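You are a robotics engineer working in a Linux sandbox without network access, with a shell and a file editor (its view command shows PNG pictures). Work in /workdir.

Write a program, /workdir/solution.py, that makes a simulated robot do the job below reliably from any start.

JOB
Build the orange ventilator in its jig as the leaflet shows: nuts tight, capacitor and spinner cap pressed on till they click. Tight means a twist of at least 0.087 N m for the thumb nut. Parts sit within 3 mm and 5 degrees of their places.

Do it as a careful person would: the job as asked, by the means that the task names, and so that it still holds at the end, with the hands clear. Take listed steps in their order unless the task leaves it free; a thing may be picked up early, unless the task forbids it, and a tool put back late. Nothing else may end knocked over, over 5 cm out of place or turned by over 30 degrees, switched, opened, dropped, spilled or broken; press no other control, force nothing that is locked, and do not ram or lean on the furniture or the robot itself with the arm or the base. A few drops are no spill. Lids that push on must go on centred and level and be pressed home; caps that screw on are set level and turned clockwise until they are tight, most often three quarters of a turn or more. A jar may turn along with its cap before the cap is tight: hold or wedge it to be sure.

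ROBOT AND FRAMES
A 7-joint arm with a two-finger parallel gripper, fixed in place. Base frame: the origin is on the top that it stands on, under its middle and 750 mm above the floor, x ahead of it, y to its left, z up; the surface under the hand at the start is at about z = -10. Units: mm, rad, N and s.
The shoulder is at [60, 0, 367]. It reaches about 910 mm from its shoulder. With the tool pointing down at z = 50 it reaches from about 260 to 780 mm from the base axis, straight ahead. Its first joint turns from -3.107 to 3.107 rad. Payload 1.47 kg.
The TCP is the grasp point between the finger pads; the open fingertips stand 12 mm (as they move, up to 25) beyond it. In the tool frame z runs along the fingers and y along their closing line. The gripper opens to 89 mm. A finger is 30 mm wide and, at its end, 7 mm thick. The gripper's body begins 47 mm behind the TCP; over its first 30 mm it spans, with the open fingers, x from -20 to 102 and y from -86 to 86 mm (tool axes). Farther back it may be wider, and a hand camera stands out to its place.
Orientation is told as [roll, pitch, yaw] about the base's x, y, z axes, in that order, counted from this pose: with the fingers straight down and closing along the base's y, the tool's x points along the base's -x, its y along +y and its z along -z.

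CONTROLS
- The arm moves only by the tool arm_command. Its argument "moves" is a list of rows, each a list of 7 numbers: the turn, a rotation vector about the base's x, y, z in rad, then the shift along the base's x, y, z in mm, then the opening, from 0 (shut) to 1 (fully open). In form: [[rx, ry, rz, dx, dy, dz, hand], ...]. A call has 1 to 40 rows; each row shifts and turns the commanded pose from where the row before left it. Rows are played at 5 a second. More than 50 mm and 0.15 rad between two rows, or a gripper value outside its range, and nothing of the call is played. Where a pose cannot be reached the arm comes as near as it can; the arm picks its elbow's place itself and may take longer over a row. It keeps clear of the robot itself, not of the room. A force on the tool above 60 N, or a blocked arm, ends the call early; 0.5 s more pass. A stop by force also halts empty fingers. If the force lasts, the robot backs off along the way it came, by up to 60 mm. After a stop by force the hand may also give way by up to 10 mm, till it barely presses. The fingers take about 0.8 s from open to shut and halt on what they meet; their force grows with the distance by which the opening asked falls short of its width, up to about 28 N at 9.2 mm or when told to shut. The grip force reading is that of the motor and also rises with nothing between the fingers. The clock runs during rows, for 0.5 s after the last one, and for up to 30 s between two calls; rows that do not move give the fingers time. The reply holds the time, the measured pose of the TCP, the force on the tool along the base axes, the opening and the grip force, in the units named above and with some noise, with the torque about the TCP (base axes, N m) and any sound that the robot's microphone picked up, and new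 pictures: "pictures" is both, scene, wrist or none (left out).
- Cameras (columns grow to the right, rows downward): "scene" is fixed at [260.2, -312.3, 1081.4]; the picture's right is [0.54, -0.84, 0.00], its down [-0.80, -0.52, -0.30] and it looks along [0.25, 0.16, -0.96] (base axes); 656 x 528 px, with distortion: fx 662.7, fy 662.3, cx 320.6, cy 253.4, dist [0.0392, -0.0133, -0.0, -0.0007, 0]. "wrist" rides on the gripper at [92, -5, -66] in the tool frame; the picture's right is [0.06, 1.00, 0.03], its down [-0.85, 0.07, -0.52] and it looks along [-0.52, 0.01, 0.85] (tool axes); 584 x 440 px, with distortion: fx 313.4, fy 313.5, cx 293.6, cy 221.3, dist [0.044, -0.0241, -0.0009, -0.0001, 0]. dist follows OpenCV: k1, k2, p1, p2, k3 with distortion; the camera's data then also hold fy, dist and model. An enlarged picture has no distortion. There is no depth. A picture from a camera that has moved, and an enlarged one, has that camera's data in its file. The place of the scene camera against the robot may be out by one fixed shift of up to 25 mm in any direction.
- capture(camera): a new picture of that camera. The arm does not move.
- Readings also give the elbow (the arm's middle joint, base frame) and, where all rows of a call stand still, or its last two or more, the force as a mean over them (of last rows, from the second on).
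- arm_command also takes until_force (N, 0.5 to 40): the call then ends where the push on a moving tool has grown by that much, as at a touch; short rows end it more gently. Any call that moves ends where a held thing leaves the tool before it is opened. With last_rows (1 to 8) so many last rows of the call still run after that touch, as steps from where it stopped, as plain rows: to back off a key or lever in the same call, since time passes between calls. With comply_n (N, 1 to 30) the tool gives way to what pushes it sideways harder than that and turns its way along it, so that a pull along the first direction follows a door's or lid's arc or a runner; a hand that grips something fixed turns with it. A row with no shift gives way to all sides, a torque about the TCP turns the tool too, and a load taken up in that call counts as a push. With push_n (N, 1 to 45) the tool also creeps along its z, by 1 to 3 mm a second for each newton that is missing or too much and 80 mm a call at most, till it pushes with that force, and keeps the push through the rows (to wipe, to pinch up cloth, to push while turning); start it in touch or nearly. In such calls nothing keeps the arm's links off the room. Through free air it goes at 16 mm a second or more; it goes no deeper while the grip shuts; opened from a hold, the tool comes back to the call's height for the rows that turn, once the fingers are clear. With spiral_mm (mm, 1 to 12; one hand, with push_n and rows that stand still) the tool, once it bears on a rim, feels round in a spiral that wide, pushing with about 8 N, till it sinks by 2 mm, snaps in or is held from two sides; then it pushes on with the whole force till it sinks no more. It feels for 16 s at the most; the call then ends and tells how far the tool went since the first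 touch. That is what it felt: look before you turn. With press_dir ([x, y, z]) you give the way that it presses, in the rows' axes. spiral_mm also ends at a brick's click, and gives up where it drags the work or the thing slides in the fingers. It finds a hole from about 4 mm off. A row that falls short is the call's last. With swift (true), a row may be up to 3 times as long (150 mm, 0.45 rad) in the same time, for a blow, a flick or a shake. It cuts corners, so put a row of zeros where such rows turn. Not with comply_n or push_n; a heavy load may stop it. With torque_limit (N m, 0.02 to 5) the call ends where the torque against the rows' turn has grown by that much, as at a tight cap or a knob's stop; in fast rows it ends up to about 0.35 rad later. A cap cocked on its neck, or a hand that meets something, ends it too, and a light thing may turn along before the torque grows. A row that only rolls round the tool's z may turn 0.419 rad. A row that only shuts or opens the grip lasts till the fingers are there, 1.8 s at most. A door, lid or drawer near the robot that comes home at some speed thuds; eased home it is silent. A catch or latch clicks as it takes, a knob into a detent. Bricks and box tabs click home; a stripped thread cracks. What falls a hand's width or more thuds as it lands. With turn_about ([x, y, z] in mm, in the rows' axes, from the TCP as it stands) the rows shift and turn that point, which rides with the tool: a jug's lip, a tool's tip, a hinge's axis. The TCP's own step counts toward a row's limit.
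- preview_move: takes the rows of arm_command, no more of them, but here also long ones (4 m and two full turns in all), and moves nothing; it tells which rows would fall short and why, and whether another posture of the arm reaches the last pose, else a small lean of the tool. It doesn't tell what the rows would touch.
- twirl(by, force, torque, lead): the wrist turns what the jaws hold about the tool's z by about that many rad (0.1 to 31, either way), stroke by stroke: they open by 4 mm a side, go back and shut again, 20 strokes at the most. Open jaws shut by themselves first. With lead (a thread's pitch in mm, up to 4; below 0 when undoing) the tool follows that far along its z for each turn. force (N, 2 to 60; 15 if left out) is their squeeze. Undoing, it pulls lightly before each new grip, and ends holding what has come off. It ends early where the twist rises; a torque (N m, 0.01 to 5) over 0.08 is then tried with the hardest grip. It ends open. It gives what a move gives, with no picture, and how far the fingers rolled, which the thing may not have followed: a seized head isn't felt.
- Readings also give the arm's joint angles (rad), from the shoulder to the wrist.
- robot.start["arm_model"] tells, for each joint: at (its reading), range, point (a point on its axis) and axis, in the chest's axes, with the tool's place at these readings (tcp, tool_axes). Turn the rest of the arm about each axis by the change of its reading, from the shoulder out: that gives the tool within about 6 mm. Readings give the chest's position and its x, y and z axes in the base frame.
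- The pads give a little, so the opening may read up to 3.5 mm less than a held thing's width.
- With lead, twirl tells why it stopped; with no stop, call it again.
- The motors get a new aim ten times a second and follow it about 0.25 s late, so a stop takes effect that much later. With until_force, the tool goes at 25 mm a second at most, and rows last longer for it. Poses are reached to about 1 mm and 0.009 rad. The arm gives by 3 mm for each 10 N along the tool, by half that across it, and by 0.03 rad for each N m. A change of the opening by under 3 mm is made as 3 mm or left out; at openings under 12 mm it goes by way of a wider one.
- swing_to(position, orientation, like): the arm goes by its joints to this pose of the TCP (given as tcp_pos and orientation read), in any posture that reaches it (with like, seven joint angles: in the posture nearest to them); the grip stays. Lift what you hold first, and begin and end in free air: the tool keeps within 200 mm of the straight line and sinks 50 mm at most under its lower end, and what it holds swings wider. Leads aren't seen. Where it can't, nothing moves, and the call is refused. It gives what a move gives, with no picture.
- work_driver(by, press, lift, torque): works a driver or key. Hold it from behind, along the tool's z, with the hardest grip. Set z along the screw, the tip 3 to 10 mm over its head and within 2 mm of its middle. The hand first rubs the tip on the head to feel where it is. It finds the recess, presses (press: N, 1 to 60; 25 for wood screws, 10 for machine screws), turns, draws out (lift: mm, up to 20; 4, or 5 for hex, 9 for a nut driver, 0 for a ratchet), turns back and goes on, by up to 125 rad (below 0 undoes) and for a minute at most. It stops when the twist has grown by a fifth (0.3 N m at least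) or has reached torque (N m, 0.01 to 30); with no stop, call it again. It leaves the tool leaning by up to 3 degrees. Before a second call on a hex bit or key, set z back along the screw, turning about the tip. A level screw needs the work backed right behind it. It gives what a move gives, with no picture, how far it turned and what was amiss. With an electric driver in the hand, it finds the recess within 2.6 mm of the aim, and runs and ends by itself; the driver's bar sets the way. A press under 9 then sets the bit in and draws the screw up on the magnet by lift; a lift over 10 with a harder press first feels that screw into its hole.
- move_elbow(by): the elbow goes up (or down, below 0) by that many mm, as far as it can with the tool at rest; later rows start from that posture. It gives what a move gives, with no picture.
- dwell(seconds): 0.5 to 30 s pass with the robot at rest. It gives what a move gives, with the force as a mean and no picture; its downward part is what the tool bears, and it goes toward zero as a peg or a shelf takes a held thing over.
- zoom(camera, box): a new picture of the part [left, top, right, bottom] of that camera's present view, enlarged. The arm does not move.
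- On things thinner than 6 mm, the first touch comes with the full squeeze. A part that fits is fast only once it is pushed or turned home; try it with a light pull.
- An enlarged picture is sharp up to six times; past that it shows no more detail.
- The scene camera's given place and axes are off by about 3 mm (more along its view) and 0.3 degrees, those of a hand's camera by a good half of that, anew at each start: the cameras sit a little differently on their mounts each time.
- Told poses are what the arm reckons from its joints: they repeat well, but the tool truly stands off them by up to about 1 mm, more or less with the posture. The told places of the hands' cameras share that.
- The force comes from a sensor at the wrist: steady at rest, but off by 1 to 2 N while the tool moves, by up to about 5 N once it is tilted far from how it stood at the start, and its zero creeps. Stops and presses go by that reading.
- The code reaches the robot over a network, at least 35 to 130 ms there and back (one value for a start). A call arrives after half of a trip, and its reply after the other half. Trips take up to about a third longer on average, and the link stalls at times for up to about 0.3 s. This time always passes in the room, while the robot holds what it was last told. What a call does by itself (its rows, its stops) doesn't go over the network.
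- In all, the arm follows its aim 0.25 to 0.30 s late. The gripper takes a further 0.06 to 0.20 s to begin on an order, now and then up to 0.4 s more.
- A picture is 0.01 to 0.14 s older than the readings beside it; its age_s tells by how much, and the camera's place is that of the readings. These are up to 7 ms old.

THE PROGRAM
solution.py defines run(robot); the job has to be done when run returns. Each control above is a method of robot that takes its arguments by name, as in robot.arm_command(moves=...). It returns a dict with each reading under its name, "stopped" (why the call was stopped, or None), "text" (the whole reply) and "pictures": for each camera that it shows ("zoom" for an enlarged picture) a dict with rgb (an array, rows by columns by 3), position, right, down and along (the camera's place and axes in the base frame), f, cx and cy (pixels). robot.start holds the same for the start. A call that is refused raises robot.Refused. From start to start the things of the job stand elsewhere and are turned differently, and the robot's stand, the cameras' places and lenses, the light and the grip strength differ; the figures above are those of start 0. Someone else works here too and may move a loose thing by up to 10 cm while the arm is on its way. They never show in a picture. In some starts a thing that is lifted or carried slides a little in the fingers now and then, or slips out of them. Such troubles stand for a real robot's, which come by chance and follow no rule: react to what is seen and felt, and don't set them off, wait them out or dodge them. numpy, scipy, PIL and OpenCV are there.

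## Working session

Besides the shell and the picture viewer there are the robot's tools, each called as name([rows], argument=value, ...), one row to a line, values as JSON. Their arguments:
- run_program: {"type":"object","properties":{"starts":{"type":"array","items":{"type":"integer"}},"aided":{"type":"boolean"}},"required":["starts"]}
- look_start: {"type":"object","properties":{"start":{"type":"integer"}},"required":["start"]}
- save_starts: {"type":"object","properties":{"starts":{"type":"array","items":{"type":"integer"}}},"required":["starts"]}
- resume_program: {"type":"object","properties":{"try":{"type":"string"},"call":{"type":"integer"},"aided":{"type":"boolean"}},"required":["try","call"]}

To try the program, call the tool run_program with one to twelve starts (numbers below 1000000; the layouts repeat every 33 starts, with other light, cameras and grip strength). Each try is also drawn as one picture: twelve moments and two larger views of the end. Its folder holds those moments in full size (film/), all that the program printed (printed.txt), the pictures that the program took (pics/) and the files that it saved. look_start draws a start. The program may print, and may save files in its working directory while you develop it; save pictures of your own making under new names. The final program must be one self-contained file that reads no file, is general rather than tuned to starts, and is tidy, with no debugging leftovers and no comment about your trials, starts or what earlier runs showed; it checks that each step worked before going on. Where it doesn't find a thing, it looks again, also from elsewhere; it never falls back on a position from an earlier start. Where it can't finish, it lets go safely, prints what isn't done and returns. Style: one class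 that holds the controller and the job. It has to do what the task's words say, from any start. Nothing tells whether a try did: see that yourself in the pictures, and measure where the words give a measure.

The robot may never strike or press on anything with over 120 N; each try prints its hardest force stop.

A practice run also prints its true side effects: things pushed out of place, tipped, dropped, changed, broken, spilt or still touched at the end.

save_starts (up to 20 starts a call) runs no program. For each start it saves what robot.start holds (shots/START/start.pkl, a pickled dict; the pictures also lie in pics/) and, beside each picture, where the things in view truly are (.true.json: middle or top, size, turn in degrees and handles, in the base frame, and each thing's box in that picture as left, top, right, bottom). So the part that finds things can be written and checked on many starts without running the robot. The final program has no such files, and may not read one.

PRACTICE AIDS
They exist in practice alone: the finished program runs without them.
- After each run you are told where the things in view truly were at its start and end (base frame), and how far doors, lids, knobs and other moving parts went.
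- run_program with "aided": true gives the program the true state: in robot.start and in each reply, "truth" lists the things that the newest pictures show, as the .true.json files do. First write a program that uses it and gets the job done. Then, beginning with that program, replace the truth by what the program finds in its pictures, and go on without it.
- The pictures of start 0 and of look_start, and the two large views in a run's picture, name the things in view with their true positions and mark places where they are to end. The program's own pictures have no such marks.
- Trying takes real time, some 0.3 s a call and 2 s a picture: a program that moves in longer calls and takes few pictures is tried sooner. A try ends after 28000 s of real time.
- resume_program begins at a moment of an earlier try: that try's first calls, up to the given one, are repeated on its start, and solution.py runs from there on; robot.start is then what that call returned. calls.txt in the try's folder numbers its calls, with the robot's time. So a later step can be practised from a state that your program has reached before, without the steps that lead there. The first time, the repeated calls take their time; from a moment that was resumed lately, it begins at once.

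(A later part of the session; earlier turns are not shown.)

```bash
cd /workdir && cat src/d_find.py src/d_hand.py
```

```text
# ---------------------------------------------------------------- finding things

# The half widths of the patch that a part covers on the table, and how far its middle may lie from the patch's.
PATCHES = {"grommet": (2, 11, 7), "spacer": (2, 13, 9), "nut": (2, 14, 7), "bush": (2, 16, 9), "cap": (2, 20, 12),
           "capacitor": (2, 22, 15), "rotor": (7, 30, 15), "stator": (22, 56, 18), "front shell": (30, 56, 18),
           "impeller": (19, 42, 70)}


def jig_sightings(view, level):
    """Places where a red bowl stands on a warm-coloured plate, the likeliest first."""
    step = 2.0
    grid = level_grid([400, -100, level], 700, step)
    pixels = project(view, grid)
    tone, seen = sample(tones(view), pixels), in_frame(view, pixels)
    red, warm = np.clip((tone[..., 1] - 0.3) / 0.25, 0, 1) * seen, (tone[..., 1] > 0.05) * seen

    def band(image, inner, outer):
        return (disc_mean(image, outer / step) * outer ** 2
                - disc_mean(image, inner / step) * inner ** 2) / (outer ** 2 - inner ** 2)

    bowl = band(red, 17, 46)
    score = (bowl - 0.5 * disc_mean(red, 11 / step) + 0.5 * band(warm, 48, 60) - 0.5 * band(warm, 95, 130)
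             - 0.5 * band(red, 50, 58)) * (bowl > 0.5)
    found = []
    while score.max() > 0.2 and len(found) < 3:
        place = grid[np.unravel_index(score.argmax(), score.shape)]
        found.append(place)
        score[np.linalg.norm(grid - place, axis=-1) < 70] = 0
    return found


def pocket_bearing(view, centre, table):
    """The way from the jig's axis to the dark walls of the capacitor's pocket, and how dark they are."""
    corners = [point((POCKET_OUT + a * 10, b * 18.8), POCKET_TOP - 2) for a, b in ((-1, -1), (1, -1), (1, 1), (-1, 1))]
    walls = np.vstack([line(a, b, 12)[:, :3] for a, b in zip(corners, corners[1:] + corners[:1])])
    floor = point((POCKET_OUT, 0), POCKET_FLOOR) + (walls - walls.mean(0)) * 0.5
    angles = np.radians(np.arange(0.0, 360.0, 1.0))
    poses = [make_pose(point(centre, table), angle) for angle in angles]
    wall_tone, floor_tone = (sample(tones(view), project(view, np.array([placed(p, part) for p in poses])))
                             for part in (walls, floor))
    score = np.minimum(floor_tone[..., 1], 0.8).mean(1) + (floor_tone - wall_tone)[..., :2].sum(-1).mean(1)
    return angles[score.argmax()], float(score.max())


def finger_mask(view, tcp, axes, gap):
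    """The pixels of a wrist picture that the fingers cover."""
    mask = np.zeros(view.rgb.shape[:2], np.uint8)
    low, high, _ = hand_boxes(gap, gap)
    for least, most in zip(low[-6:], high[-6:]):
        corners = block(least - 4, most + 4, 500) @ axes.T + tcp
        cv2.fillConvexPoly(mask, cv2.convexHull(np.int32(np.clip(project(view, corners), -3000, 3000))), 1)
    return mask > 0


def bare_table(view, typical, hidden):
    """The pixels that show the table's own top, in light or in shadow."""
    tone = tones(view)
    ground = np.broadcast_to(np.float32(typical), tone.shape)
    for dark, tolerance, sigma in ((1.0, 0.16, 40), (0.8, 0.11, 20), (0.7, 0.10, 10)):
        light, red, blue = np.moveaxis(tone - ground, -1, 0)
        like = (np.hypot(red, blue) < tolerance) & (light > -dark) & (light < 0.6 * dark) & ~hidden
        like = ndimage.binary_erosion(like, np.ones((3, 3))).astype(np.float32)
        weight = cv2.GaussianBlur(like, (0, 0), sigma)[..., None]
        ground = (cv2.GaussianBlur(tone * like[..., None], (0, 0), sigma) + 0.01 * ground) / (weight + 0.01)
    light, red, blue = np.moveaxis(tone - ground, -1, 0)
    bare = (np.hypot(red, blue) < 0.11) & (light > -0.7) & (light < 0.35) & ~hidden
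    steep = contrast(np.hypot(*np.gradient(tone, axis=(0, 1))))
    labels, _ = ndimage.label(ndimage.binary_erosion(bare & (steep < 0.02 + 2 * np.median(steep))))
    sizes = np.bincount(labels.ravel())
    return ndimage.binary_dilation((labels > 0) & (sizes[labels] > 0.15 * sizes[1:].max(initial=0)), iterations=3, mask=bare)


def lumps(covered, least=2.8):
    """The cells of a map in the middle of its covered patches, widest first, and each one's half width."""
    depth = ndimage.gaussian_filter(ndimage.distance_transform_edt(covered), 0.8) * MAP_STEP
    labels, count = ndimage.label((depth >= ndimage.maximum_filter(depth, 7)) & (depth > least), np.ones((3, 3)))
    cells = np.round(ndimage.center_of_mass(labels > 0, labels, range(1, count + 1))).astype(int)
    return sorted(((depth[tuple(cell)], tuple(cell)) for cell in cells), reverse=True)


def bulges(covered):
    """The lumps that stick out of wider patches."""
    wide = disc_mean(disc_mean(covered, 32 / MAP_STEP) > 0.9999, 32 / MAP_STEP) > 1e-4
    return lumps(covered & ~wide, 2.1)


def coloured_like(name, view, pose, table_tone):
    """Whether the picture has this part's colour where the part would be."""
    part = KINDS[name]
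    inside = placed(pose, 0.85 * part.points + 0.15 * part.middle * UP)
    tone = sample(tones(view), project(view, inside))
    light, red, blue = np.percentile(tone[:, 0], 75) - table_tone[0], np.median(tone[:, 1]), np.percentile(tone[:, 2], 25)
    neutral = abs(red) < 0.3 and blue > -0.38
    return {"bush": red > 0.05 and blue < -0.35, "nut": red < 0.5 and blue < -0.2, "grommet": neutral and light < -0.2,
            "rotor": neutral and light < 0.6, "stator": red < 0.6 and blue < -0.25, "front shell": red > 0.6,
            "impeller": red < -0.25 and blue > -0.05}.get(name, neutral and light > 0.05)


def attitudes(name, tumbled):
    """The yaws and pitches in which a part is looked for; `tumbled` adds those after a fall."""
    def all_round(pitches, period, count):
        return [(period * k / count, pitch) for pitch in pitches for k in range(count)]

    if name == "capacitor":
        return all_round((-QUARTER, 0.0), np.pi, 18)
    if name == "rotor":
        return [(0.0, 0.0)] + all_round(ROTOR_PITCHES, 2 * np.pi, 72)
    if name in ("front shell", "impeller"):
        return all_round((0.0,), QUARTER if name == "front shell" else 2 * np.pi / 3, 24)
    if name == "cap" and tumbled:
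        return [(0.0, 0.0), (0.0, np.pi)] + all_round((QUARTER,), 2 * np.pi, 24)
    return [(0.0, 0.0)] + (all_round((QUARTER,), 2 * np.pi, 24) if tumbled else [])


def recognise(view, name, middle, scale, tumbled, search):
    """The pose near this point of the table in which the part best explains the view."""
    part, poses = KINDS[name], []
    for yaw, pitch in attitudes(name, tumbled):
        pose = resting(name, middle, scale, yaw, pitch)
        seen = placed(pose, part.middle * UP)
        pose.place += point(on_level(view, project(view, middle + 6 * UP), seen[2]) - seen, 0)
        poses.append(sweep(view, part.outline, pose, search))
    rough = max(poses, key=lambda pose: pose.match + 0.05 * pose.axes[2, 2])
    pose = fit([view], part.outline, rough, freedom(across=2, yaw=0.05, scale=0.01), (5, 3, 2))
    pose.match = (pose.match + rough.match) / 2
    return pose


def read_label(view, pose):
    """The capacitor's pose with z toward the bold line of its print, and whether that was seen."""
    def reversed_about(pose, axis):
        flipped = SimpleNamespace(**vars(pose))
        flipped.axes = pose.axes @ turn(np.pi * np.eye(3)[axis])
        flipped.place = pose.place + pose.scale * 12.2 * (pose.axes - flipped.axes)[:, 2]
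        return flipped

    facing = unit(view.eye - pose.place) @ pose.axes[:, 0]
    if abs(facing) < 0.35:
        return pose, False
    pose = pose if facing > 0 else reversed_about(pose, 2)
    y, z = np.meshgrid(np.linspace(-13, 13, 105), np.linspace(21.5, 2.9, 76))
    light = sample(tones(view), project(view, placed(pose, np.stack([0 * y + 8.2, y, z], -1))))[..., 0].copy()
    ink = cv2.morphologyEx(light, cv2.MORPH_BLACKHAT, np.ones((13, 13), np.uint8))
    upper, lower = ink[:38].mean(), ink[38:].mean()
    if max(upper, lower) < 0.07:
        return pose, False
    return (pose if upper > lower else reversed_about(pose, 0)), True


def make_thing(name, pose, sure=True):
    """A part on the table; `sure` tells whether it is known which end is its top."""
    return SimpleNamespace(name=name, pose=pose, points=placed(pose, KINDS[name].points), sure=sure, missed=False, failed=[])


# ---------------------------------------------------------------- room for the hand

def hand_boxes(gap, closed):
    """The hand as boxes in the tool's frame: least corner, greatest corner, and the room that each wants."""
    tip, inner = tip_reach(closed), gap / 2
    boxes = [((-37, -50, -150), (37, 50, -75), 15), ((-25, -50, -75), (25, 50, -45), 10),
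             ((-14, -min(inner + 49, 86), -85), (14, min(inner + 49, 86), -38), 12),
             ((-55, -16, -117), (-33, 16, -78), 15), ((20, -25, -110), (107, 18, -58), 15),
             ((-50, -50, -300), (50, 50, -150), 25)]
    for low, high, near, far in ((closed / 2 + 1, inner + 7, tip - 8, tip), (closed / 2 + 1, inner + 13, tip - 38, tip - 8),
                                 (inner, inner + 30, -40, tip - 38)):
        boxes += [((-15, low, near), (15, high, far), 6), ((-15, -high, near), (15, -low, far), 6)]
    return [np.array(column, float) for column in zip(*boxes)]


def crowding(obstacles, place, axes, gap, closed):
    """How badly the hand would be hemmed in at this pose: 0 with room all round, 1 or more at a touch."""
    low, high, room = hand_boxes(gap, closed)
    local = (obstacles[np.linalg.norm(obstacles - place, axis=1) < 330] - place) @ axes
    if not len(local):
        return 0.0
    clear = np.maximum(low[:, None] - local, local - high[:, None]).max(-1).min(1)
    return float((np.maximum(1 - clear / room, 0) ** 2).sum())


# ---------------------------------------------------------------- grips and seats

def make_grip(offset, lean, width, tips, spot, pitch=None, past=None, cost=0.0, aside=0.0):
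    """A way to take a part.

    The camera stands `offset` round from the part's y. The lowest corner of the pads is `tips` over the table and
    `past` beyond the part's point `spot`. With `pitch` the grip only serves to set the part down elsewhere, tipped so.
    The hand comes and goes `aside` toward its camera.
    """
    if past is None:
        past = np.clip(2 / np.tan(abs(lean) + 1e-6), 3, 15)
    return SimpleNamespace(offset=offset, lean=lean, width=width, tips=tips, spot=spot, pitch=pitch, past=past, cost=cost,
                           aside=aside)


def upright_grips(name):
    """Grips on a standing part that it can be put in with."""
    part = KINDS[name]
    if name == "impeller":
        between_blades = ((-37, -0.65, 10.0, 3.5), (-32, -0.45, 12.0, 3.5), (-92, 0.45, 12.0, 3.5),
                          (-40, 0.0, 13.0, 3.5), (-100, 0.0, 13.0, 26.5))
        return [make_grip(np.radians(offset + third), lean, part.width, tips, (0, 0, 0), past=past, cost=0.1 * (tips - 10))
                for offset, lean, tips, past in between_blades for third in (0, 120, 240)]
    if name == "capacitor":
        return [make_grip(-face * QUARTER, 0.0, part.width, part.tips, (5 * face, 0, 0)) for face in (1, -1)]
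    return [make_grip(offset, lean, part.width, part.tips, (0, 0, 0), cost=0.3 * abs(lean))
            for offset in (SIDES[3::6] if name == "front shell" else SIDES)
            for lean in ((0.0, -0.25, -0.5, -0.7, 0.25, 0.45) if name == "rotor" else (0.0,))]


def tipping_grip(name, pose):
    """The leaning grip on a lying part that stands it up when the hand leans the other way."""
    part, pitch = KINDS[name], pitch_of(pose.axes)
    goal = -QUARTER if abs(pitch) > 2.4 else 0.0
    top = unit(pose.axes @ turn([0.0, -goal, 0.0]) @ UP * [1, 1, 0])
    offset, angle = bearing(-top) - bearing(pose.axes[:, 1]), abs(wrap(pitch - goal))
    if name == "rotor":
        shaft = 60 * pose.axes[2, 2] - (part.points @ pose.axes[2]).min()
        return make_grip(offset, 0.7 - angle, part.width, max(shaft - 12, 2.0), (0, 0, 60), past=0.0)
    along, lean = part.points @ pose.axes.T @ top, 0.61 - angle
    reach = min(along.max(), along.min() + 1.5 + 30 * np.cos(lean))
    return make_grip(offset, lean, part.width, 1.5, reach * top @ pose.axes, goal, past=0.0)


def grips(name, pose):
    """All ways to take a part in this pose; those that only carry it to a better place cost more."""
    part, pitch = KINDS[name], pitch_of(pose.axes)
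    upright = abs(pitch) < 0.5
    ways = upright_grips(name) if upright else [tipping_grip(name, pose)]
    if name == "capacitor":
        holds = [(offset, 33.8, 2.0) for offset in (-QUARTER, QUARTER)]
        holds += [(offset, 16.4 if abs(np.cos(pitch)) > 0.5 else 24.4, 2.0) for offset in (0, np.pi)]
    elif not upright:
        holds = [(offset, 2 * part.radius, part.radius / 3) for offset in (-QUARTER, QUARTER)]
    else:
        holds = [(offset, part.width, part.tips if part.radius > 20 else 1.5) for offset in SIDES]
    if upright and name in ("rotor", "impeller"):
        return ways
    for offset, width, tips in holds:
        carry = partial(make_grip, offset, width=width, tips=tips, spot=part.middle * UP, pitch=pitch)
        ways += [carry(lean, cost=0.6 + 0.3 * abs(lean)) for lean in (0.0, -0.25, -0.5, -0.75, 0.25, 0.45)]
        ways += [carry(lean, past=past, cost=cost, aside=10.0)
                 for lean, past, cost in ((0.0, 25.0, 0.7), (0.12, 25.0, 0.75), (0.17, 26.5, 1.0))]
    return ways


def make_step(name, entry, home, mark, lift=0.0, place=(0.0, 0.0), force=5.0, yaws=(), drop=0.0, travel=0.0):
    """A step of the leaflet.

    The part's foot enters its seat at the height `entry` and comes to rest at `home`. It is let go `drop` over that,
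    or is pressed or screwed down from there by `travel`. `mark` is the outline, `lift` over the table, by which the
    seat is sighted; `yaws` are the turns that fit.
    """
    return SimpleNamespace(name=name, entry=entry, home=home, mark=mark, lift=lift, place=place, force=force, yaws=yaws,
                           drop=drop, travel=travel)


PROBES = [(radius * heading(2.4 * k), 0.015 * radius * (0, 1, -1)[k % 3])
          for k, radius in enumerate([0.0, 0.0, *np.linspace(1.0, 2.8, 14)])]
STEPS = [make_step("capacitor", POCKET_TOP, 33.4, pocket_outline, place=(POCKET_OUT, 0.0), yaws=(0.0, np.pi), travel=1.2),
         make_step("bush", 26.1, 21.2, seat_outline, force=6.0),
         make_step("stator", 52.0, 28.3, jig_outline, force=10.0),
         make_step("rotor", 62.0, 22.9, jig_outline, force=6.0),
         make_step("spacer", 142.0, 57.4, shaft_outline, 22.9, drop=12.5),
         make_step("bush", 142.0, 69.2, shaft_outline, 22.9),
         make_step("front shell", 142.0, 50.4, studs_outline, force=12.0, yaws=tuple(SIDES[3::6])),
         *[make_step(name, STUD_TOP, home, partial(thread_edges, stud=stud), place=stud[:2], force=3.5, travel=travel)
           for name, home, travel in (("grommet", 82.6, 0.0), ("nut", 98.2, 4.4)) for stud in stud_places()],
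         make_step("impeller", 142.0, 111.4, shaft_outline, 22.9, force=6.0),
         make_step("cap", 142.0, 134.0, hub_outline, 111.4, travel=1.2)]
```

```bash
cd /workdir && cat src/e_arm.py src/f_scan.py
```

```text
class Trouble(Exception):
    """A step went wrong; `final` tells that it is of no use to try it again."""

    def __init__(self, text, final=False):
        super().__init__(text)
        self.final = final


class Assembler:
    """Drives the robot through the job."""

    def __init__(self, robot):
        self.robot = robot
        self.model = robot.start["arm_model"]
        self.aim_axes, self.clicked = np.eye(3), False
        self.note(robot.start)
        self.opening = self.gap
        self.lens = make_view(robot.start["pictures"]["wrist"])
        self.lens_place = (self.lens.eye - self.tcp) @ self.axes
        self.lens_axes = self.axes.T @ self.lens.axes
        self.mount_fix = np.zeros(6)
        self.table, self.scale = -6.0, 1.0
        self.jig = None
        self.things, self.clutter, self.built = [], np.zeros((0, 3)), []
        self.cells = self.bare = self.seen = self.bounds = self.table_tone = None
        self.loose = Counter({name: part.count for name, part in KINDS.items()})
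        self.last_met, self.not_there = {}, []
        self.held = None

    # ------------------------------------------------------------ the arm

    def note(self, reply):
        self.reply = reply
        self.tcp = np.array(reply["tcp_pos"], float)
        self.axes = Rotation.from_euler("xyz", reply["orientation"]).as_matrix() @ TOOL_DOWN
        self.joints = np.array(reply["joint angles"], float)
        self.force = np.array(reply["wrist_force"], float)
        self.gap = float(reply["finger_gap"])
        self.clicked |= any(sound in reply["text"].partition("heard")[2] for sound in ("snap", "click"))
        self.aim = self.tcp
        if np.linalg.norm(turn_vector(self.axes @ self.aim_axes.T)) > 0.012:
            self.aim_axes = self.axes
        return reply

    def forward(self, joints):
        """The tool's place and axes at these joint angles, and each joint's axis and a point on it."""
        turned, shift = np.eye(3), np.array(self.robot.start["chest position"], float)
        lines, points = [], []
        for axis, pivot, angle in zip(unit(np.array(self.model["axis"])), np.array(self.model["point"]),
                                      joints - self.model["at"]):
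            lines.append(turned @ axis)
            points.append(turned @ pivot + shift)
            own = cv2.Rodrigues(axis * angle)[0]
            shift, turned = shift + turned @ (pivot - own @ pivot), turned @ own
        return (turned @ self.model["tcp"] + shift, turned @ np.array(self.model["tool_axes"]).T,
                np.array(lines), np.array(points))

    def near_wall(self, place, axes):
        """Whether the hand, its camera or the wrist would pass the back or an end of the table, as far as that is known."""
        if self.bounds is None:
            return False
        local = ((place + np.array([[0, 0, -60], [92, -5, -80], [0, 0, -260]]) @ axes.T - self.jig.place) @ self.jig.axes)[:, :2]
        radii = np.array([[90], [45], [80]])
        return (local - radii < self.bounds[0]).any() or (local + radii > self.bounds[1]).any()

    def posture(self, place, axes):
        """Joint angles for this pose with the elbow straight up; None where they come near a limit."""
        if place[2] > 200 and apart(place, SHOULDER) < 240 or self.near_wall(place, axes):
            return None
        azimuth = bearing(place[:2] - SHOULDER)
        joints = np.array([azimuth, 0.4, 0.0, 1.9, 0.0, 0.9, wrap(azimuth - side_of(axes))])
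        free = [0, 1, 3, 4, 5, 6]
        for _ in range(40):
            at, now, lines, points = self.forward(joints)
            error = np.r_[(place - at) / 300, cv2.Rodrigues(axes @ now.T)[0].ravel()]
            if np.linalg.norm(error) < 5e-4:
                low, high = np.array(self.model["range"]).T
                inside = (joints > low + 0.05).all() and (joints < high - 0.05).all()
                return joints if inside and joints[3] > 0.55 and abs(joints[4]) < (1.6 if joints[5] > 0.25 else 0.6) else None
            slopes = np.vstack([np.cross(lines, at - points).T / 300, lines.T])[:, free]
            step = slopes.T @ np.linalg.solve(slopes @ slopes.T + 1e-3 * np.eye(6), error)
            joints[free] += step * min(1.0, 0.4 / np.abs(step).max())
        return None

    def play(self, rows, **options):
        for first in range(0, len(rows), 40):
            self.note(self.robot.arm_command(moves=np.array(rows[first:first + 40], float).tolist(), **options))
            if self.held and self.gap < self.held.gap - 4:
                self.last_met[self.held.name] = point(self.tcp, self.table)
                name, self.held = self.held.name, None
                raise Trouble(f"the {name} slipped out of the fingers")
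            if self.reply["stopped"]:
                break
        return self.reply["stopped"]

    def rows_to(self, place, axes, step=45.0):
        shift, twist = place - self.aim, turn_vector(axes @ self.aim_axes.T)
        count = int(max(1, np.ceil(np.linalg.norm(shift) / step), np.ceil(np.linalg.norm(twist) / 0.14)))
        self.aim, self.aim_axes = np.array(place, float), axes
        return [[*twist / count, *shift / count, self.opening / FULL_GAP]] * count

    def still(self, count):
        return [[0, 0, 0, 0, 0, 0, self.opening / FULL_GAP]] * count

    def move(self, place=None, axes=None, step=45.0, rest=1, **options):
        """A straight move; tells why it was stopped, if it was."""
        rows = self.rows_to(self.tcp if place is None else place, self.aim_axes if axes is None else axes, step)
        return self.play(rows + self.still(0 if options else rest), **options)

    def way_across(self, place, axes):
        """Poses on the way to this one, round the robot's base; the wrist turns far only with the fingers straight down."""
        azimuths = np.array([bearing(at[:2] - SHOULDER) for at in (self.aim, place)])
        middles = azimuths - [self.joints[6], 0.0]
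        sides = middles + wrap([side_of(self.aim_axes), side_of(axes)] - middles)
        stops = [np.r_[at, side, turn_vector(tool_axes(side).T @ turned)]
                 for at, side, turned in zip((self.aim, place), sides, (self.aim_axes, axes))]
        if np.ptp(sides - azimuths) > 0.6:
            stops[1:1] = [np.r_[self.within_reach(stop[:3], tool_axes(azimuth)), stop[3], 0, 0, 0]
                          for stop, azimuth in zip(stops, azimuths)]
        for start, end in zip(stops, stops[1:]):
            change, nearest = end - start, min(300.0, apart(start, SHOULDER), apart(end, SHOULDER))
            count = max(np.linalg.norm(change[:3]) / 42, abs(change[3]) / 0.14, np.linalg.norm(change[4:]) / 0.12)
            for stop in np.linspace(start, end, int(np.ceil(count)) + 1)[1:]:
                out = stop[:2] - SHOULDER
                yield point(SHOULDER + unit(out) * max(np.linalg.norm(out), nearest), stop[2]), tool_axes(stop[3]) @ turn(stop[4:])

    def within_reach(self, place, axes):
        """The nearest place at this height, toward the middle of the arm's range, that the tool reaches with these axes."""
        missing = MID_REACH - apart(place, SHOULDER)
        for shift in np.arange(0.0, min(abs(missing), 210), 20):
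            near = place + np.sign(missing) * shift * heading(bearing(place[:2] - SHOULDER))
            if self.posture(near, axes) is not None:
                return near
        return place

    def raised(self, poses):
        """The poses, lifted till the hand and its load pass over all that stands on the table."""
        places = np.array([place for place, _ in poses])
        heights = np.full(len(poses), BLIND_HEIGHT)
        if len(self.clutter):
            points, relief = self.obstacles(), np.zeros(self.bare.shape)
            np.maximum.at(relief, self.cell_of(points), points[:, 2] - self.table)
            tallest = max((KINDS[name].height for name in +self.loose), default=0) * self.scale
            relief = np.maximum(ndimage.maximum_filter(relief, 31), tallest)
            low, high, _ = hand_boxes(max(self.gap, self.opening), min(self.gap, self.opening))
            load = [placed(self.held, KINDS[self.held.name].points)] if self.held else []
            body = np.vstack([block(least, most, 25) for least, most in zip(low, high)] + load)
            heights = np.array([(relief[self.cell_of(place + body @ axes.T)] - body @ axes[2]).max() for place, axes in poses])
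            along = np.r_[0, np.cumsum(np.linalg.norm(np.diff(places[:, :2], axis=0), axis=1) + 10)]
            heights = (np.minimum(heights + 15, TOP_HEIGHT) - 0.7 * np.abs(along - along[:, None])).max(1)
        places[:, 2] = np.maximum(places[:, 2], self.table + heights)
        return [(self.within_reach(place, axes), axes) for place, (_, axes) in zip(places, poses)]

    def follow(self, poses, step=49.0, **options):
        stopped = self.play([row for at, axes in poses for row in self.rows_to(at, axes, step)], **options)
        if stopped or np.linalg.norm(self.tcp - poses[-1][0]) > 10:
            raise Trouble("the arm did not get where it was sent")

    def raise_elbow(self):
        """Takes the elbow back to straight up where it has drifted aside."""
        joints = self.posture(self.aim, self.aim_axes)
        if abs(self.joints[2]) > 0.3 and joints is not None:
            stray = np.linalg.norm(self.forward((joints + self.joints) / 2)[0] - self.forward(joints)[0])
            if stray > 10:
                self.move(self.aim + min(stray, 60) * UP)
            angles = Rotation.from_matrix(self.aim_axes @ TOOL_DOWN).as_euler("xyz")
            try:
                self.note(self.robot.swing_to(position=self.aim.tolist(), orientation=angles.tolist(), like=joints.tolist()))
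            except self.robot.Refused:
                self.note(self.robot.move_elbow(by=150))

    def travel(self, place, axes):
        """Goes to a pose over the top of all that stands on the table, and comes down to it gently."""
        place = np.array(place, float)
        if np.linalg.norm(place - self.aim) > 25 or np.linalg.norm(turn_vector(axes @ self.aim_axes.T)) > 0.15:
            way = self.raised(self.raised([(self.aim, self.aim_axes), *self.way_across(place, axes)]))
            if np.linalg.norm(way[0][0] - self.aim) > 3:
                self.follow(way[:1])
            self.follow(way[1:])
            self.raise_elbow()
        self.follow([(place, axes), (place, axes)], 10.0, until_force=8.0)

    def roomiest(self, poses, gap, closed, extra=0.0, but=None):
        """Which of these tool poses is within reach and leaves the hand most room, and how hemmed in it is there."""
        obstacles = np.vstack([self.obstacles(but), TRUNK + self.table * UP])
        costs = extra + np.array([crowding(obstacles, place, axes, gap, closed)
                                  + 0.01 * wrap(side_of(axes) - bearing(place[:2] - SHOULDER)) ** 2 for place, axes in poses])
        for index in np.argsort(costs):
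            place, axes = poses[index]
            if all(self.posture(place + rise * UP, axes) is not None for rise in (0, 70)):
                return index, costs[index]
        return None, np.inf

    # ------------------------------------------------------------ the cameras

    def picture(self, camera="wrist"):
        view = make_view(self.robot.capture(camera=camera)["pictures"][camera])
        return remount(view, self.mount_fix) if camera == "wrist" else view

    def wrist_view(self):
        """The wrist camera where it is now, without a new picture."""
        view = SimpleNamespace(**vars(self.lens))
        view.eye, view.axes = self.tcp + self.axes @ self.lens_place, self.axes @ self.lens_axes
        return remount(view, self.mount_fix)

    def close_up(self, points, margin):
        """An enlarged wrist picture that takes in these points and a margin about them."""
        view, points = self.wrist_view(), np.atleast_2d(points)
        pixels = project(view, points)
        pad = margin * view.focal[0] / max(((points - view.eye) @ view.axes[:, 2]).min(), 50.0)
        size = np.array(view.rgb.shape[1::-1])
        low, high = np.clip(pixels.min(0) - pad, 0, size - 20), np.clip(pixels.max(0) + pad, 20, size)
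        box = [int(v) for v in (*low, *np.maximum(high, low + 20))]
        return remount(make_view(self.robot.zoom(camera="wrist", box=box)["pictures"]["zoom"]), self.mount_fix)

    def look_down(self, target, height, side):
        """Takes the wrist camera over the target, looking straight down, as near to `side` as can be reached."""
        for pull in (0, 60, -60, 120, -120, 200):
            eye = point(target[:2] - pull * unit(target[:2] - SHOULDER), self.table + height)
            for offset in sorted(np.arange(-3.0, 3.1, 0.25), key=abs):
                down = -heading(side + offset)
                axes = np.array([np.cross(down, -UP), down, -UP]).T @ self.lens_axes.T
                place = eye - axes @ self.lens_place
                if self.posture(place, axes) is not None:
                    return self.travel(place, axes)
        raise Trouble("no view from above can be reached")

    def look_at(self, target, distance, side):
        """Puts the target in the middle of the wrist camera's picture, with the fingers down."""
        axes = tool_axes(side)
        self.travel(target - axes @ (self.lens_axes[:, 2] * distance + self.lens_place), axes)

    # ------------------------------------------------------------ the jig

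    def sight_jig(self, guess):
        """Looks down on a place; the jig's pose and the picture of it if it is there."""
        self.look_down(guess, 330, bearing(guess[:2] - SHOULDER) + 1.6)
        for place in jig_sightings(self.picture(), self.table + 34)[:2]:
            view = self.close_up(place, 80)
            for centre in jig_sightings(view, self.table + 34)[:1]:
                seat = sweep(view, seat_outline, make_pose(point(centre, self.table)), 10)
                seat = fit([view], seat_outline, seat, freedom(across=2, up=3, scale=0.03), (5, 3, 2))
                pose = make_pose(seat.place, pocket_bearing(view, seat.place, self.table)[0])
                pose = fit([view], jig_outline, pose, freedom(across=2, up=5, yaw=0.03, scale=0.03), (12, 9, 6, 4, 3, 2))
                if pose.match > 0.55:
                    return pose, view
        return None, None

    def find_jig(self):
        """Finds the jig, and from views all round it the kit's scale, the table and the camera's true mount."""
        guesses = jig_sightings(make_view(self.robot.start["pictures"]["scene"]), 25)[:2]
        guesses += [point(SHOULDER, 0) + 470 * heading(azimuth) for azimuth in (-0.2, 0.5, -0.9, 0.15, -0.55, -1.3)]
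        for guess in guesses:
            pose, top = self.sight_jig(guess)
            if pose is not None:
                break
        else:
            raise Trouble("the jig was not found")
        azimuth, views = bearing(pose.place[:2] - SHOULDER), [top]
        for side, distance, aside in ((2.5, 230, 0), (1.1, 300, 60), (-1.1, 300, -60), (-2.5, 230, 0)):
            self.look_at(pose.place + 60 * UP + aside * heading(azimuth + side + np.pi / 2), distance, azimuth + side)
            views.append(self.close_up(np.vstack([placed(pose, stud_places() + STUD_TOP * UP), pose.place + 20 * UP]), 14))
        self.jig = fit(views, jig_outline, pose, freedom(across=3, up=5, yaw=0.03, scale=0.03),
                       (10, 9, 7, 5, 4, 3, 2, 2), search=12, mount=np.array([2, 2, 2, 0.003, 0.003, 0.003]))
        if self.jig.match < 0.5:
            raise Trouble("the views of the jig do not agree")
        self.mount_fix, self.table, self.scale = self.jig.fix, self.jig.place[2], self.jig.scale

    # ------------------------------------------------------------ the table

    def cell_of(self, places):
        """Rows and columns of the map at these places."""
        steps = (self.cells[[1, 0], [0, 1]] - self.cells[0, 0]) / MAP_STEP ** 2
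        cells = np.clip(np.round((places - self.cells[0, 0]) @ steps.T).astype(int), 0, len(self.cells) - 1)
        return cells[..., 0], cells[..., 1]

    def shade(self, view, points, margin):
        """The cells of the map that these points cover, as seen in the view."""
        mask = np.zeros(self.bare.shape, np.float32)
        mask[self.cell_of(view.eye + (points - view.eye) * (view.eye[2] - self.cells[0, 0, 2]) / (view.eye[2] - points[:, 2:]))] = 1
        return disc_mean(mask, margin / MAP_STEP) > 1e-3

    def scan(self, target, height=400.0, turned=0.0, sought=None):
        """Looks down on the table about this place, and brings the map and the list of things up to date."""
        self.opening = FULL_GAP
        self.look_down(target, height, bearing(-self.jig.axes[:, 0]) + turned)
        view = self.picture()
        hidden = finger_mask(view, self.tcp, self.axes, self.gap)
        pixels = project(view, self.cells)
        seen = in_frame(view, pixels, 3) & (sample(np.uint8(hidden), pixels) == 0)
        if self.table_tone is None:
            local = (self.cells - self.jig.place) @ self.jig.axes
            about = seen & (local[..., 0] > -100) & (np.abs(np.linalg.norm(local, axis=-1) - 170) < 70)
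            self.table_tone = np.median(sample(tones(view), pixels)[about], 0)
        bare = seen & (sample(np.float32(bare_table(view, self.table_tone, hidden)), pixels) > 0.5)
        self.doubt(view, bare)
        known = ~seen | self.shade(view, np.vstack(self.built + [thing.points for thing in self.things]), 5)
        for size, cell in lumps(~bare) + (bulges(~bare) if sought and not self.named(sought) else []):
            place = self.cells[cell]
            if not known[cell] and size < 56 and apart(place, view.eye) < 0.85 * height and apart(place, SHOULDER) < 880:
                thing = self.identify(point(place, self.table), size, sought)
                self.things.append(thing)
                known |= self.shade(view, thing.points, 5)
        parts = self.shade(view, np.vstack(self.built + [thing.points for thing in self.things if thing.name]), 9)
        self.seen |= seen
        self.bare |= bare | (seen & parts)
        self.clutter = self.clutter_points()

    def doubt(self, view, bare):
        """Where bare table shows in place of a thing, forgets it, or ranks it last if it is a part."""
        for thing in self.things:
            body = ndimage.binary_erosion(self.shade(view, thing.points, 4), iterations=3)
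            thing.missed = body.any() and bare[body].mean() > 0.5
        self.things = [thing for thing in self.things if thing.name or not thing.missed]

    def sightings(self, view, name, places, tumbled, search):
        """The parts of this kind that the view shows resting near these places."""
        for place in places:
            pose = recognise(view, name, place, self.scale, tumbled, search)
            pose.match -= 0.0 if coloured_like(name, view, pose, self.table_tone) else 0.15
            pose.match -= 0.09 * sum(apart(pose.place, empty) < 12 for other, empty in self.not_there if other == name)
            if pose.match > 0.64:
                yield make_thing(name, *read_label(view, pose)) if name == "capacitor" else make_thing(name, pose)

    def identify(self, middle, size, sought):
        """The part that makes a patch of this half width on the table; a thing without a name if it is none."""
        view = self.close_up(middle, 110 if size > 18 else 80)
        found = [thing for name, (least, most, search) in PATCHES.items() if self.loose[name] and least < size < most
                 for thing in self.sightings(view, name, [middle], name == sought, search + 4 * (size < 4.5))]
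        if not found:
            return SimpleNamespace(name=None, points=middle + column(size, 0, min(45, 3 * size)))
        thing = max(found, key=lambda thing: thing.pose.match)
        twins = [other for other in self.things if other.name in (None, thing.name)
                 and apart(other.points.mean(0), thing.points.mean(0)) < KINDS[thing.name].radius]
        self.things = [other for other in self.things if not any(other is twin for twin in twins)]
        return max([thing] + [twin for twin in twins if twin.name], key=lambda thing: thing.pose.match)

    def clutter_points(self):
        """Points on what covers the table besides the parts; a large thing behind the jig rises like the leaflet."""
        covered, (rows, columns) = ~self.bare, np.indices(self.bare.shape)
        large = cv2.morphologyEx(np.uint8(covered), cv2.MORPH_OPEN, np.ones((65, 65), np.uint8)) > 0
        front = np.minimum.accumulate(np.where(covered, len(covered) - 1, columns)[:, ::-1], axis=1)[:, ::-1]
        depth = (front - columns) * MAP_STEP
        rising = large & (front < len(covered) / 2) & self.seen[rows, front - 8] & (depth < 280)
        heights = np.where(rising, np.minimum(2 * depth, 280), 45 * (self.seen & ndimage.binary_opening(covered)))
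        heights, cells = ndimage.maximum_filter(heights, 2)[::3, ::3], self.cells[::3, ::3] - 6 * UP
        lowest = ndimage.minimum_filter(heights, 3)
        walls = [cells[(lowest < z - 12) & (z < heights)] + z * UP for z in range(13, 280, 9)]
        return np.vstack(walls + [cells[heights > 0] + heights[heights > 0, None] * UP, STAND])

    def obstacles(self, but=None):
        """Points on all that the hand has to keep clear of."""
        return np.vstack([self.clutter] + self.built + [thing.points for thing in self.things if thing is not but])

    def named(self, name):
        return [thing for thing in self.things if thing.name == name]

    def survey(self):
        """Maps the table round the jig and finds the parts on it."""
        self.cells = self.jig.place + level_grid(6 * UP, MAP_HALF, MAP_STEP) @ self.jig.axes.T
        self.bare, self.seen = np.zeros((2, *self.cells.shape[:2]), bool)
        self.built = [placed(self.jig, JIG_POINTS)]
        for aside in (0, 300, -300):
            self.scan(placed(self.jig, (40, aside, 0)), 480)
        top = ((self.cells[self.bare] - self.jig.place) @ self.jig.axes)[:, :2]
        self.bounds = top.min(0), top.max(0) + [np.inf, 0]
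        if not self.named("rotor"):
            self.search("rotor")

    def scan_jig(self, name):
        """Looks from all round whether a part has fallen onto the jig or onto what is built in it."""
        views, built = [], np.vstack(self.built)
        for side in SIDES[3::6]:
            self.look_down(placed(self.jig, 70 * heading(side)), 380, bearing(-self.jig.axes[:, 0]))
            views.append(self.close_up(self.jig.place + 40 * UP, 90))
        ledges = placed(self.jig, np.vstack([29 * heading(SIDES[::3]), np.clip(80 * heading(SIDES), -60, 60)]))
        ledges[:, 2] = [built[np.linalg.norm(built[:, :2] - ledge[:2], axis=1) < 4, 2].max() for ledge in ledges]
        seats = [*placed(self.jig, stud_places()), self.jig.place]
        found = [thing for view in views for thing in self.sightings(view, name, ledges, True, 12)
                 if min(apart(thing.pose.place, seat) for seat in seats) > 7]
        for thing in found:
            matches = [fit([view], KINDS[name].outline, thing.pose, freedom(across=0.5), (3, 2)).match for view in views]
            thing.pose.match = np.mean(sorted(matches)[1:])
        self.things += sorted((thing for thing in found if thing.pose.match > 0.45), key=lambda thing: thing.pose.match)[-1:]

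    def scan_anew(self, name, target, turned):
        self.things = [thing for thing in self.things if thing.name or apart(thing.points[0], target) > 260]
        self.scan(target, 400, turned, sought=name)

    def search(self, name):
        """Looks for a part from more and more places, first where it was last met."""
        places = [(150, 0), (0, 200), (0, -200), (220, 250), (220, -250), (-90, 0), (-60, 400), (-60, -400), (380, 0)]
        looks = [(self.scan_anew, placed(self.jig, point(xy, 0)), turned) for turned in (1.2, -1.2) for xy in places]
        if name in self.last_met:
            near = apart(self.last_met[name], self.jig.place) < 130
            looks[:0] = ([(self.scan_anew, self.last_met[name], turned) for turned in (0.0, 2.0)]
                         + [(self.scan_jig,)] * near)
        for look, *where in looks:
            look(name, *where)
            if self.named(name):
                return
        raise Trouble(f"no {name} was found", final=True)

    def free_spots(self, radius):
        """Places well within reach with the most room round them, the best first."""
        covered = ~self.bare
        covered[self.cell_of(self.obstacles())] = True
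        room = ndimage.distance_transform_edt(~covered) * MAP_STEP
        reach = np.linalg.norm(self.cells[..., :2] - SHOULDER, axis=-1)
        merit = (np.minimum(room, radius + 110) - np.maximum(np.abs(reach - MID_REACH) - 90, 0)
                 - 0.04 * np.linalg.norm(self.cells - self.tcp, axis=-1))
        merit[(room < radius + 20) | (np.abs(reach - 470) > 190)] = -np.inf
        spots = []
        while len(spots) < 6 and merit.max() > -np.inf:
            spots.append(point(self.cells[np.unravel_index(merit.argmax(), merit.shape)], self.table))
            merit[np.linalg.norm(self.cells - spots[-1], axis=-1) < 60] = -np.inf
        return spots

    def feel_table(self):
        """Touches the table with the fingertips, which puts its height and the camera's mount right."""
        poses = [(spot + tip_reach(20) * UP, tool_axes(side)) for spot in self.free_spots(20)[:2] for side in SIDES[::3]]
        place, axes = poses[self.roomiest(poses, 20, 20)[0]]
        self.opening = 20.0
        self.travel(place + 14 * UP, axes)
        if not self.move(place - 8 * UP, step=1.5, until_force=2.5):
            raise Trouble("the table was not felt")
        error = self.tcp[2] - tip_reach(self.gap) - self.table
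        self.mount_fix[:3] -= error * self.lens_axes[2]
        self.table += error
        for pose in [self.jig] + [thing.pose for thing in self.things if thing.name]:
            pose.place[2] += error
        for points in self.built + [thing.points for thing in self.things]:
            points[:, 2] += error
```

```bash
cd /workdir && cat src/g_handle.py src/h_job.py
```

```text
    # ------------------------------------------------------------ taking parts

    def grasp_pose(self, thing, way):
        """The tool's pose for this grip on the part."""
        pose, floor = thing.pose, thing.points[:, 2].min()
        side, low = bearing(pose.axes[:, 1]) + way.offset, 1 if way.lean >= 0 else -1
        axes = tool_axes(side, way.lean)
        corner = point(placed(pose, way.spot), floor + way.tips * self.scale) + low * way.past * heading(side)
        return corner - 15 * low * axes[:, 0] - tip_reach(way.width * self.scale) * axes[:, 2], axes

    def best_grip(self, thing):
        """The grip on this part that is within reach, leaves most room and needs least handling, and its cost."""
        best, least = None, np.inf
        ways = grips(thing.name, thing.pose)
        for width in {way.width for way in ways}:
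            alike = [way for way in ways if way.width == width]
            extra = np.array([way.cost + 0.5 * sum(np.exp(-abs(wrap(way.offset - bad.offset)) - abs(way.lean - bad.lean))
                                                   for bad in thing.failed) for way in alike])
            index, cost = self.roomiest([self.grasp_pose(thing, way) for way in alike],
                                        min(FULL_GAP, width * self.scale + 12), width * self.scale, extra, thing)
            if cost < least:
                best, least = alike[index], cost
        return best, least

    def view_of(self, outline, pose, margin):
        return self.close_up(placed(pose, outline((self.wrist_view().eye - pose.place) @ pose.axes / pose.scale)[:, :3]), margin)

    def measure(self, thing):
        """Finds a part's pose anew from close by; tells whether it lies as it was thought to."""
        part, was = KINDS[thing.name], thing.pose
        view = self.view_of(part.outline, was, 14)
        pose = fit([view], part.outline, was, freedom(across=3, yaw=0.1, scale=0.02), search=10)
        if pose.match < 0.45:
            self.things = [other for other in self.things if other is not thing]
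            self.not_there.append((thing.name, was.place))
            raise Trouble(f"the {thing.name} is not where it was")
        if not thing.sure:
            pose, thing.sure = read_label(view, pose)
        pose.match = max(pose.match, was.match)
        thing.pose, thing.points, thing.missed = pose, placed(pose, part.points), False
        return apart(pose.place, was.place) < 6 and np.linalg.norm(turn_vector(pose.axes @ was.axes.T)) < 0.3

    def grip(self, opening):
        self.opening = opening
        self.play(self.still(1))

    def lower(self, place, force, step=5.0, aside=0.0):
        """Goes down to the place slowly, from straight over it or from `aside` of that; tells whether it met something."""
        rows = self.rows_to(point(place + aside, self.tcp[2] - 1), self.aim_axes) + self.rows_to(place, self.aim_axes, step)
        return self.play(rows, until_force=force)

    def take(self, thing):
        """Picks a part up off the table; gives the grip that it is held by."""
        part = KINDS[thing.name]
        for _ in range(3):
            way = self.best_grip(thing)[0]
            if way is None:
                raise Trouble(f"the {thing.name} is out of reach")
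            place, axes = self.grasp_pose(thing, way)
            width, aside = way.width * self.scale, way.aside * heading(side_of(axes))
            rise = (np.ptp(thing.points[:, 2]) - way.tips + 8) * UP + aside
            self.opening = min(FULL_GAP, width + 40)
            self.travel(place + rise + 30 * UP, axes)
            if self.measure(thing):
                break
        else:
            raise Trouble(f"the {thing.name} was not made out")
        thing.failed.append(way)
        place, axes = self.grasp_pose(thing, way)
        self.opening = min(FULL_GAP, width + 12)
        met = self.play(self.rows_to(place + rise, axes, 10.0) + self.still(1), until_force=4.0)
        if met or self.lower(place, 3.0, aside=aside) and self.tcp[2] > place[2] + 2.5:
            raise Trouble(f"the fingers met something over the {thing.name}")
        self.grip(0.0)
        if not width - 4.5 < self.gap < width + 2:
            raise Trouble(f"the fingers did not close on the {thing.name}")
        pose = fit([self.view_of(part.outline, thing.pose, 6)], part.outline, thing.pose, freedom(across=1, yaw=0.03, scale=0.01))
        self.things = [other for other in self.things if other is not thing]
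        self.held = SimpleNamespace(name=thing.name, gap=self.gap, pitch=pitch_of(pose.axes), up=self.axes[2])
        self.hold(pose)
        self.move(self.aim + 15 * UP + aside, step=8.0, rest=0)
        return way

    # ------------------------------------------------------------ a part in the hand

    def hold(self, pose):
        """Notes the held part's pose in the tool's frame."""
        self.held.place, self.held.axes = (pose.place - self.tcp) @ self.axes, self.axes.T @ pose.axes
        self.held.scale = pose.scale

    def held_pose(self):
        held = self.held
        return SimpleNamespace(place=self.tcp + self.axes @ held.place, axes=self.axes @ held.axes, scale=held.scale, match=0.0)

    def tool_for(self, pose):
        """The tool's pose that gives the held part this pose."""
        axes = pose.axes @ self.held.axes.T
        return pose.place - axes @ self.held.place, axes

    def check_load(self):
        """Looks how far the part has slid down or swung round in the fingers."""
        part, pose = KINDS[self.held.name], self.held_pose()
        view, (x, y, z) = self.view_of(part.outline, pose, 10), self.axes.T
        swing, pinch = y * (0.03 if part.height > 20 else 0.005), self.tcp + (tip_reach(self.gap) - 4) * z
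        slips = [np.r_[shift, 0, 0, 0, 0] for shift in (0.3 * x, 0.2 * y, 3 * UP, 3 * self.axes @ self.held.up)]
        slips += [np.r_[np.cross(swing, pose.place - pinch), swing, 0], *freedom(scale=0.02)]
        near = fit([view], part.outline, pose, slips, (7, 5, 3, 2))
        far = fit([view], part.outline, pose, slips, (14, 10, 7, 5, 3, 2), search=8)
        between_pads = ((placed(far, part.points) - pinch) @ z).min() < 2.5
        seen = far if between_pads and far.match > near.match + 0.15 else near
        if seen.match > 0.3:
            self.hold(seen)

    def let_go(self, rise=25.0):
        gap, self.held = self.held.gap, None
        self.grip(min(FULL_GAP, gap + 8))
        self.move(self.aim + rise * UP, step=10.0, rest=0)

    def set_down(self, pitch):
        """Puts the held part on a free spot of the table, tipped by this much, where it is easy to take again."""
        name, best, least = self.held.name, None, np.inf
        yaw = bearing(self.held_pose().axes[:, 1]) - QUARTER
        for spot in self.free_spots(KINDS[name].radius)[:3]:
            poses = [resting(name, spot, self.held.scale, yaw + turned, pitch) for turned in SIDES[::2]]
            extra = 0.02 * np.abs(wrap(SIDES[::2]))
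            if name in ("rotor", "capacitor") or abs(pitch) > 0.5:
                extra += [min(self.best_grip(make_thing(name, pose))[1], 9) for pose in poses]
            index, cost = self.roomiest([self.tool_for(pose) for pose in poses], self.gap + 8, self.gap, extra)
            if cost < least - 0.1:
                best, least = poses[index], cost
        if best is None:
            raise Trouble(f"there is no room to put the {name} down", final=True)
        place, axes = self.tool_for(best)
        self.travel(place + 18 * UP, axes)
        self.check_load()
        place, axes = self.tool_for(best)
        self.move(place + 12 * UP, axes)
        self.lower(place - 5 * UP, 2.5, step=2.5)
        best.match, self.last_met[name] = 1.5, best.place
        self.things.append(make_thing(name, best, sure=name != "capacitor"))
        self.let_go()

    def likeliest(self, name):
        """The part of this kind to go for: one that was just handled, else the most clearly seen."""
        if not self.named(name):
            self.search(name)
        return max(self.named(name), key=lambda thing: thing.pose.match - 0.3 * thing.missed - 0.2 * len(thing.failed))

    def spot(self, name):
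        """Looks anew at the table round a part of this kind, and gives the one to go for."""
        self.last_met[name] = self.likeliest(name).pose.place
        self.scan(self.last_met[name], 360, sought=name)
        return self.likeliest(name)

    def fetch(self, name):
        """Takes a part of this kind in a grip that it can be put in with, after standing it up or moving it if need be."""
        self.spot(name)
        for _ in range(6):
            way = self.take(self.likeliest(name))
            if way.pitch is None:
                return
            self.set_down(way.pitch)
        raise Trouble(f"the {name} could not be taken as it has to be")

    # ------------------------------------------------------------ putting parts in

    def foot_height(self):
        return (self.held_pose().place[2] - self.table) / self.scale

    def seated(self, step, height, yaw=0.0):
        """The pose of a part at this height over its seat, turned so against the jig."""
        return make_pose(placed(self.jig, point(step.place, height)), bearing(self.jig.axes[:, 0]) + yaw, self.scale)

    def sight_seat(self, step):
        """Puts the jig's pose right by what shows of the seat from here; the shell has some play in the jig."""
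        mark = shifted(self.jig, np.r_[step.lift * self.scale * UP, 0, 0, 0, 0])
        play = freedom(across=1.5, yaw=0.015 if step.mark is studs_outline else 0.0)
        seen = fit([self.view_of(step.mark, mark, 6)], step.mark, mark, play, (7, 5, 3, 2), search=3)
        if seen.match > 0.33:
            self.jig.place, self.jig.axes = self.jig.place + seen.place - mark.place, seen.axes

    def put(self, step):
        """Lowers the held part into its seat, trying round about where it lands on a rim; gives its turn against the jig."""
        yaws = step.yaws or SIDES + bearing(self.held_pose().axes[:, 1]) - QUARTER - side_of(self.axes)
        end = step.home + step.drop
        index = self.roomiest([self.tool_for(self.seated(step, end, yaw)) for yaw in yaws], self.gap + 8, self.gap)[0]
        if index is None:
            raise Trouble(f"the {step.name} cannot be put in with this grip")
        yaw = yaws[index]
        self.travel(*self.tool_for(self.seated(step, step.entry + 18, yaw)))
        self.check_load()
        self.sight_seat(step)
        self.move(*self.tool_for(self.seated(step, step.entry + 4, yaw)), step=10, rest=2)
        for k, (aside, turned) in enumerate(PROBES):
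            place, axes = self.tool_for(self.seated(step, end - (0 if step.drop else 5), yaw + turned))
            if k:
                self.move(self.aim + 4 * UP, axes, rest=0)
            self.lower(place + aside, step.force, step=2.5)
            if k == 1 and self.foot_height() > end + 2.3:
                self.check_load()
            if self.foot_height() < end + 2.3:
                return yaw
        self.move(self.aim + (step.entry + 18 - self.foot_height()) * self.scale * UP, step=8)
        raise Trouble(f"the {step.name} does not go into its seat")

    # ------------------------------------------------------------ nuts and snap fits

    def twirl(self, by, **options):
        self.note(self.robot.twirl(by=by, force=15, lead=0.7 * np.sign(by), **options))
        self.opening = self.gap
        return abs(self.reply["fingers rolled"])

    def tighten(self, step):
        """Runs the nut in the fingers down its stud till it is tight; takes it off again if it binds too soon."""
        middle, nut, rolled = self.held_pose().place, self.held, 0.0
        self.held = None
        if apart(middle, self.tcp) > 1.0:
            self.grip(nut.gap + 8)
            self.move(point(middle, self.tcp[2]))
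        while rolled < 75:
            rolled += self.twirl(31, torque=NUT_TORQUE)
            if self.reply["stopped"]:
                break
        if rolled > 20 and "rose to the torque" in self.reply["text"]:
            self.move(self.aim + 25 * UP, step=10.0, rest=0)
            return
        self.twirl(-min(rolled + 3, 31))
        self.grip(0.0)
        self.held = nut
        raise Trouble("a nut does not run down its stud")

    def push(self, slant):
        """Presses harder and harder till it clicks or something gives way; `slant` is the level force for each newton down."""
        start, aim, rest = self.tcp, self.tcp, self.force
        bending = 0.55 * heading(bearing(start[:2] - SHOULDER))
        for _ in range(20):
            force = self.force - rest
            if self.clicked or force[2] > PRESS_FORCE or apart(self.tcp, start) > 2.5 or start[2] - self.tcp[2] > 6:
                break
            shift = 2 * (1.5 * slant - bending - UP) + 0.4 * point(force + force[2] * slant, 0)
            aim = self.tcp if self.move(self.aim + shift, rest=2) else aim + shift
        self.aim = aim
        self.play(self.rows_to(start, self.aim_axes, 8.0) + self.rows_to(start + 10 * UP, self.aim_axes) + self.still(1))

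    def press(self, step):
        """Presses a part home with the shut fingertips.

        The pocket overhangs the shell, which stands loose in the jig and would tip: there the push slants toward the axis.
        """
        outward = self.jig.axes @ point(step.place, 0) / POCKET_OUT
        top = self.seated(step, step.home + KINDS[step.name].height).place + tip_reach(0) * UP + 2 * outward
        self.move(point(self.tcp, top[2] + 10))
        self.grip(0.0)
        for slant in (0.36, 0.46, 0.28, 0.55, 0.4):
            if not self.clicked:
                self.move(top + 10 * UP, tool_axes(side_of(self.aim_axes)), rest=2)
                self.lower(top - 6 * UP, 2.0, step=2.0)
                self.push(-slant * outward)
        if not self.clicked:
            raise Trouble(f"the {step.name} does not click", final=True)

    # ------------------------------------------------------------ the job

    def make_room(self):
        """Moves the cap if it lies where the impeller's blades would bar the way to it."""
        if apart(self.likeliest("cap").pose.place, self.jig.place) < KINDS["impeller"].radius * self.scale + 70:
            self.set_down(self.take(self.spot("cap")).pitch or 0.0)

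    def do(self, step):
        part = KINDS[step.name]
        if step.name == "impeller":
            self.make_room()
        self.fetch(step.name)
        self.clicked = False
        yaw = self.put(step)
        if step.name == "nut":
            self.tighten(step)
        else:
            self.let_go()
            if step.travel:
                self.press(step)
        self.loose[step.name] -= 1
        shape = column(part.radius, -step.home, part.height) if step.name == "impeller" else part.points
        self.built.append(placed(self.seated(step, step.home - step.travel, yaw), shape))

    def recover(self):
        """Frees the hand after a step went wrong."""
        self.move(self.aim + 30 * UP, step=10)
        self.raise_elbow()
        if self.held:
            self.set_down(self.held.pitch)

    def attempt(self, action, *arguments, tries=8):
        for count in range(1, tries + 1):
            try:
                if count > 1:
                    self.recover()
                return action(*arguments)
            except Trouble as trouble:
                if trouble.final or count == tries:
                    raise
                print(f"Trying again: {trouble}.")

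    def withdraw(self):
        """Leaves the hand empty and well clear of the work."""
        self.recover()
        self.move(point(self.tcp, max(self.tcp[2], self.table + BLIND_HEIGHT)))
        self.grip(FULL_GAP)

    def build(self):
        left = list(STEPS)
        try:
            for action in (self.find_jig, self.survey, self.feel_table):
                self.attempt(action)
            while left:
                self.attempt(self.do, left[0])
                left.pop(0)
            print("The ventilator is built.")
        except (Trouble, self.robot.Refused) as trouble:
            print(f"Stopped: {trouble}. Not done: {', '.join(step.name for step in left)}.")
        try:
            self.attempt(self.withdraw, tries=2)
        except (Trouble, self.robot.Refused) as trouble:
            print(f"The hand is not clear: {trouble}.")


def run(robot):
    Assembler(robot).build()
```

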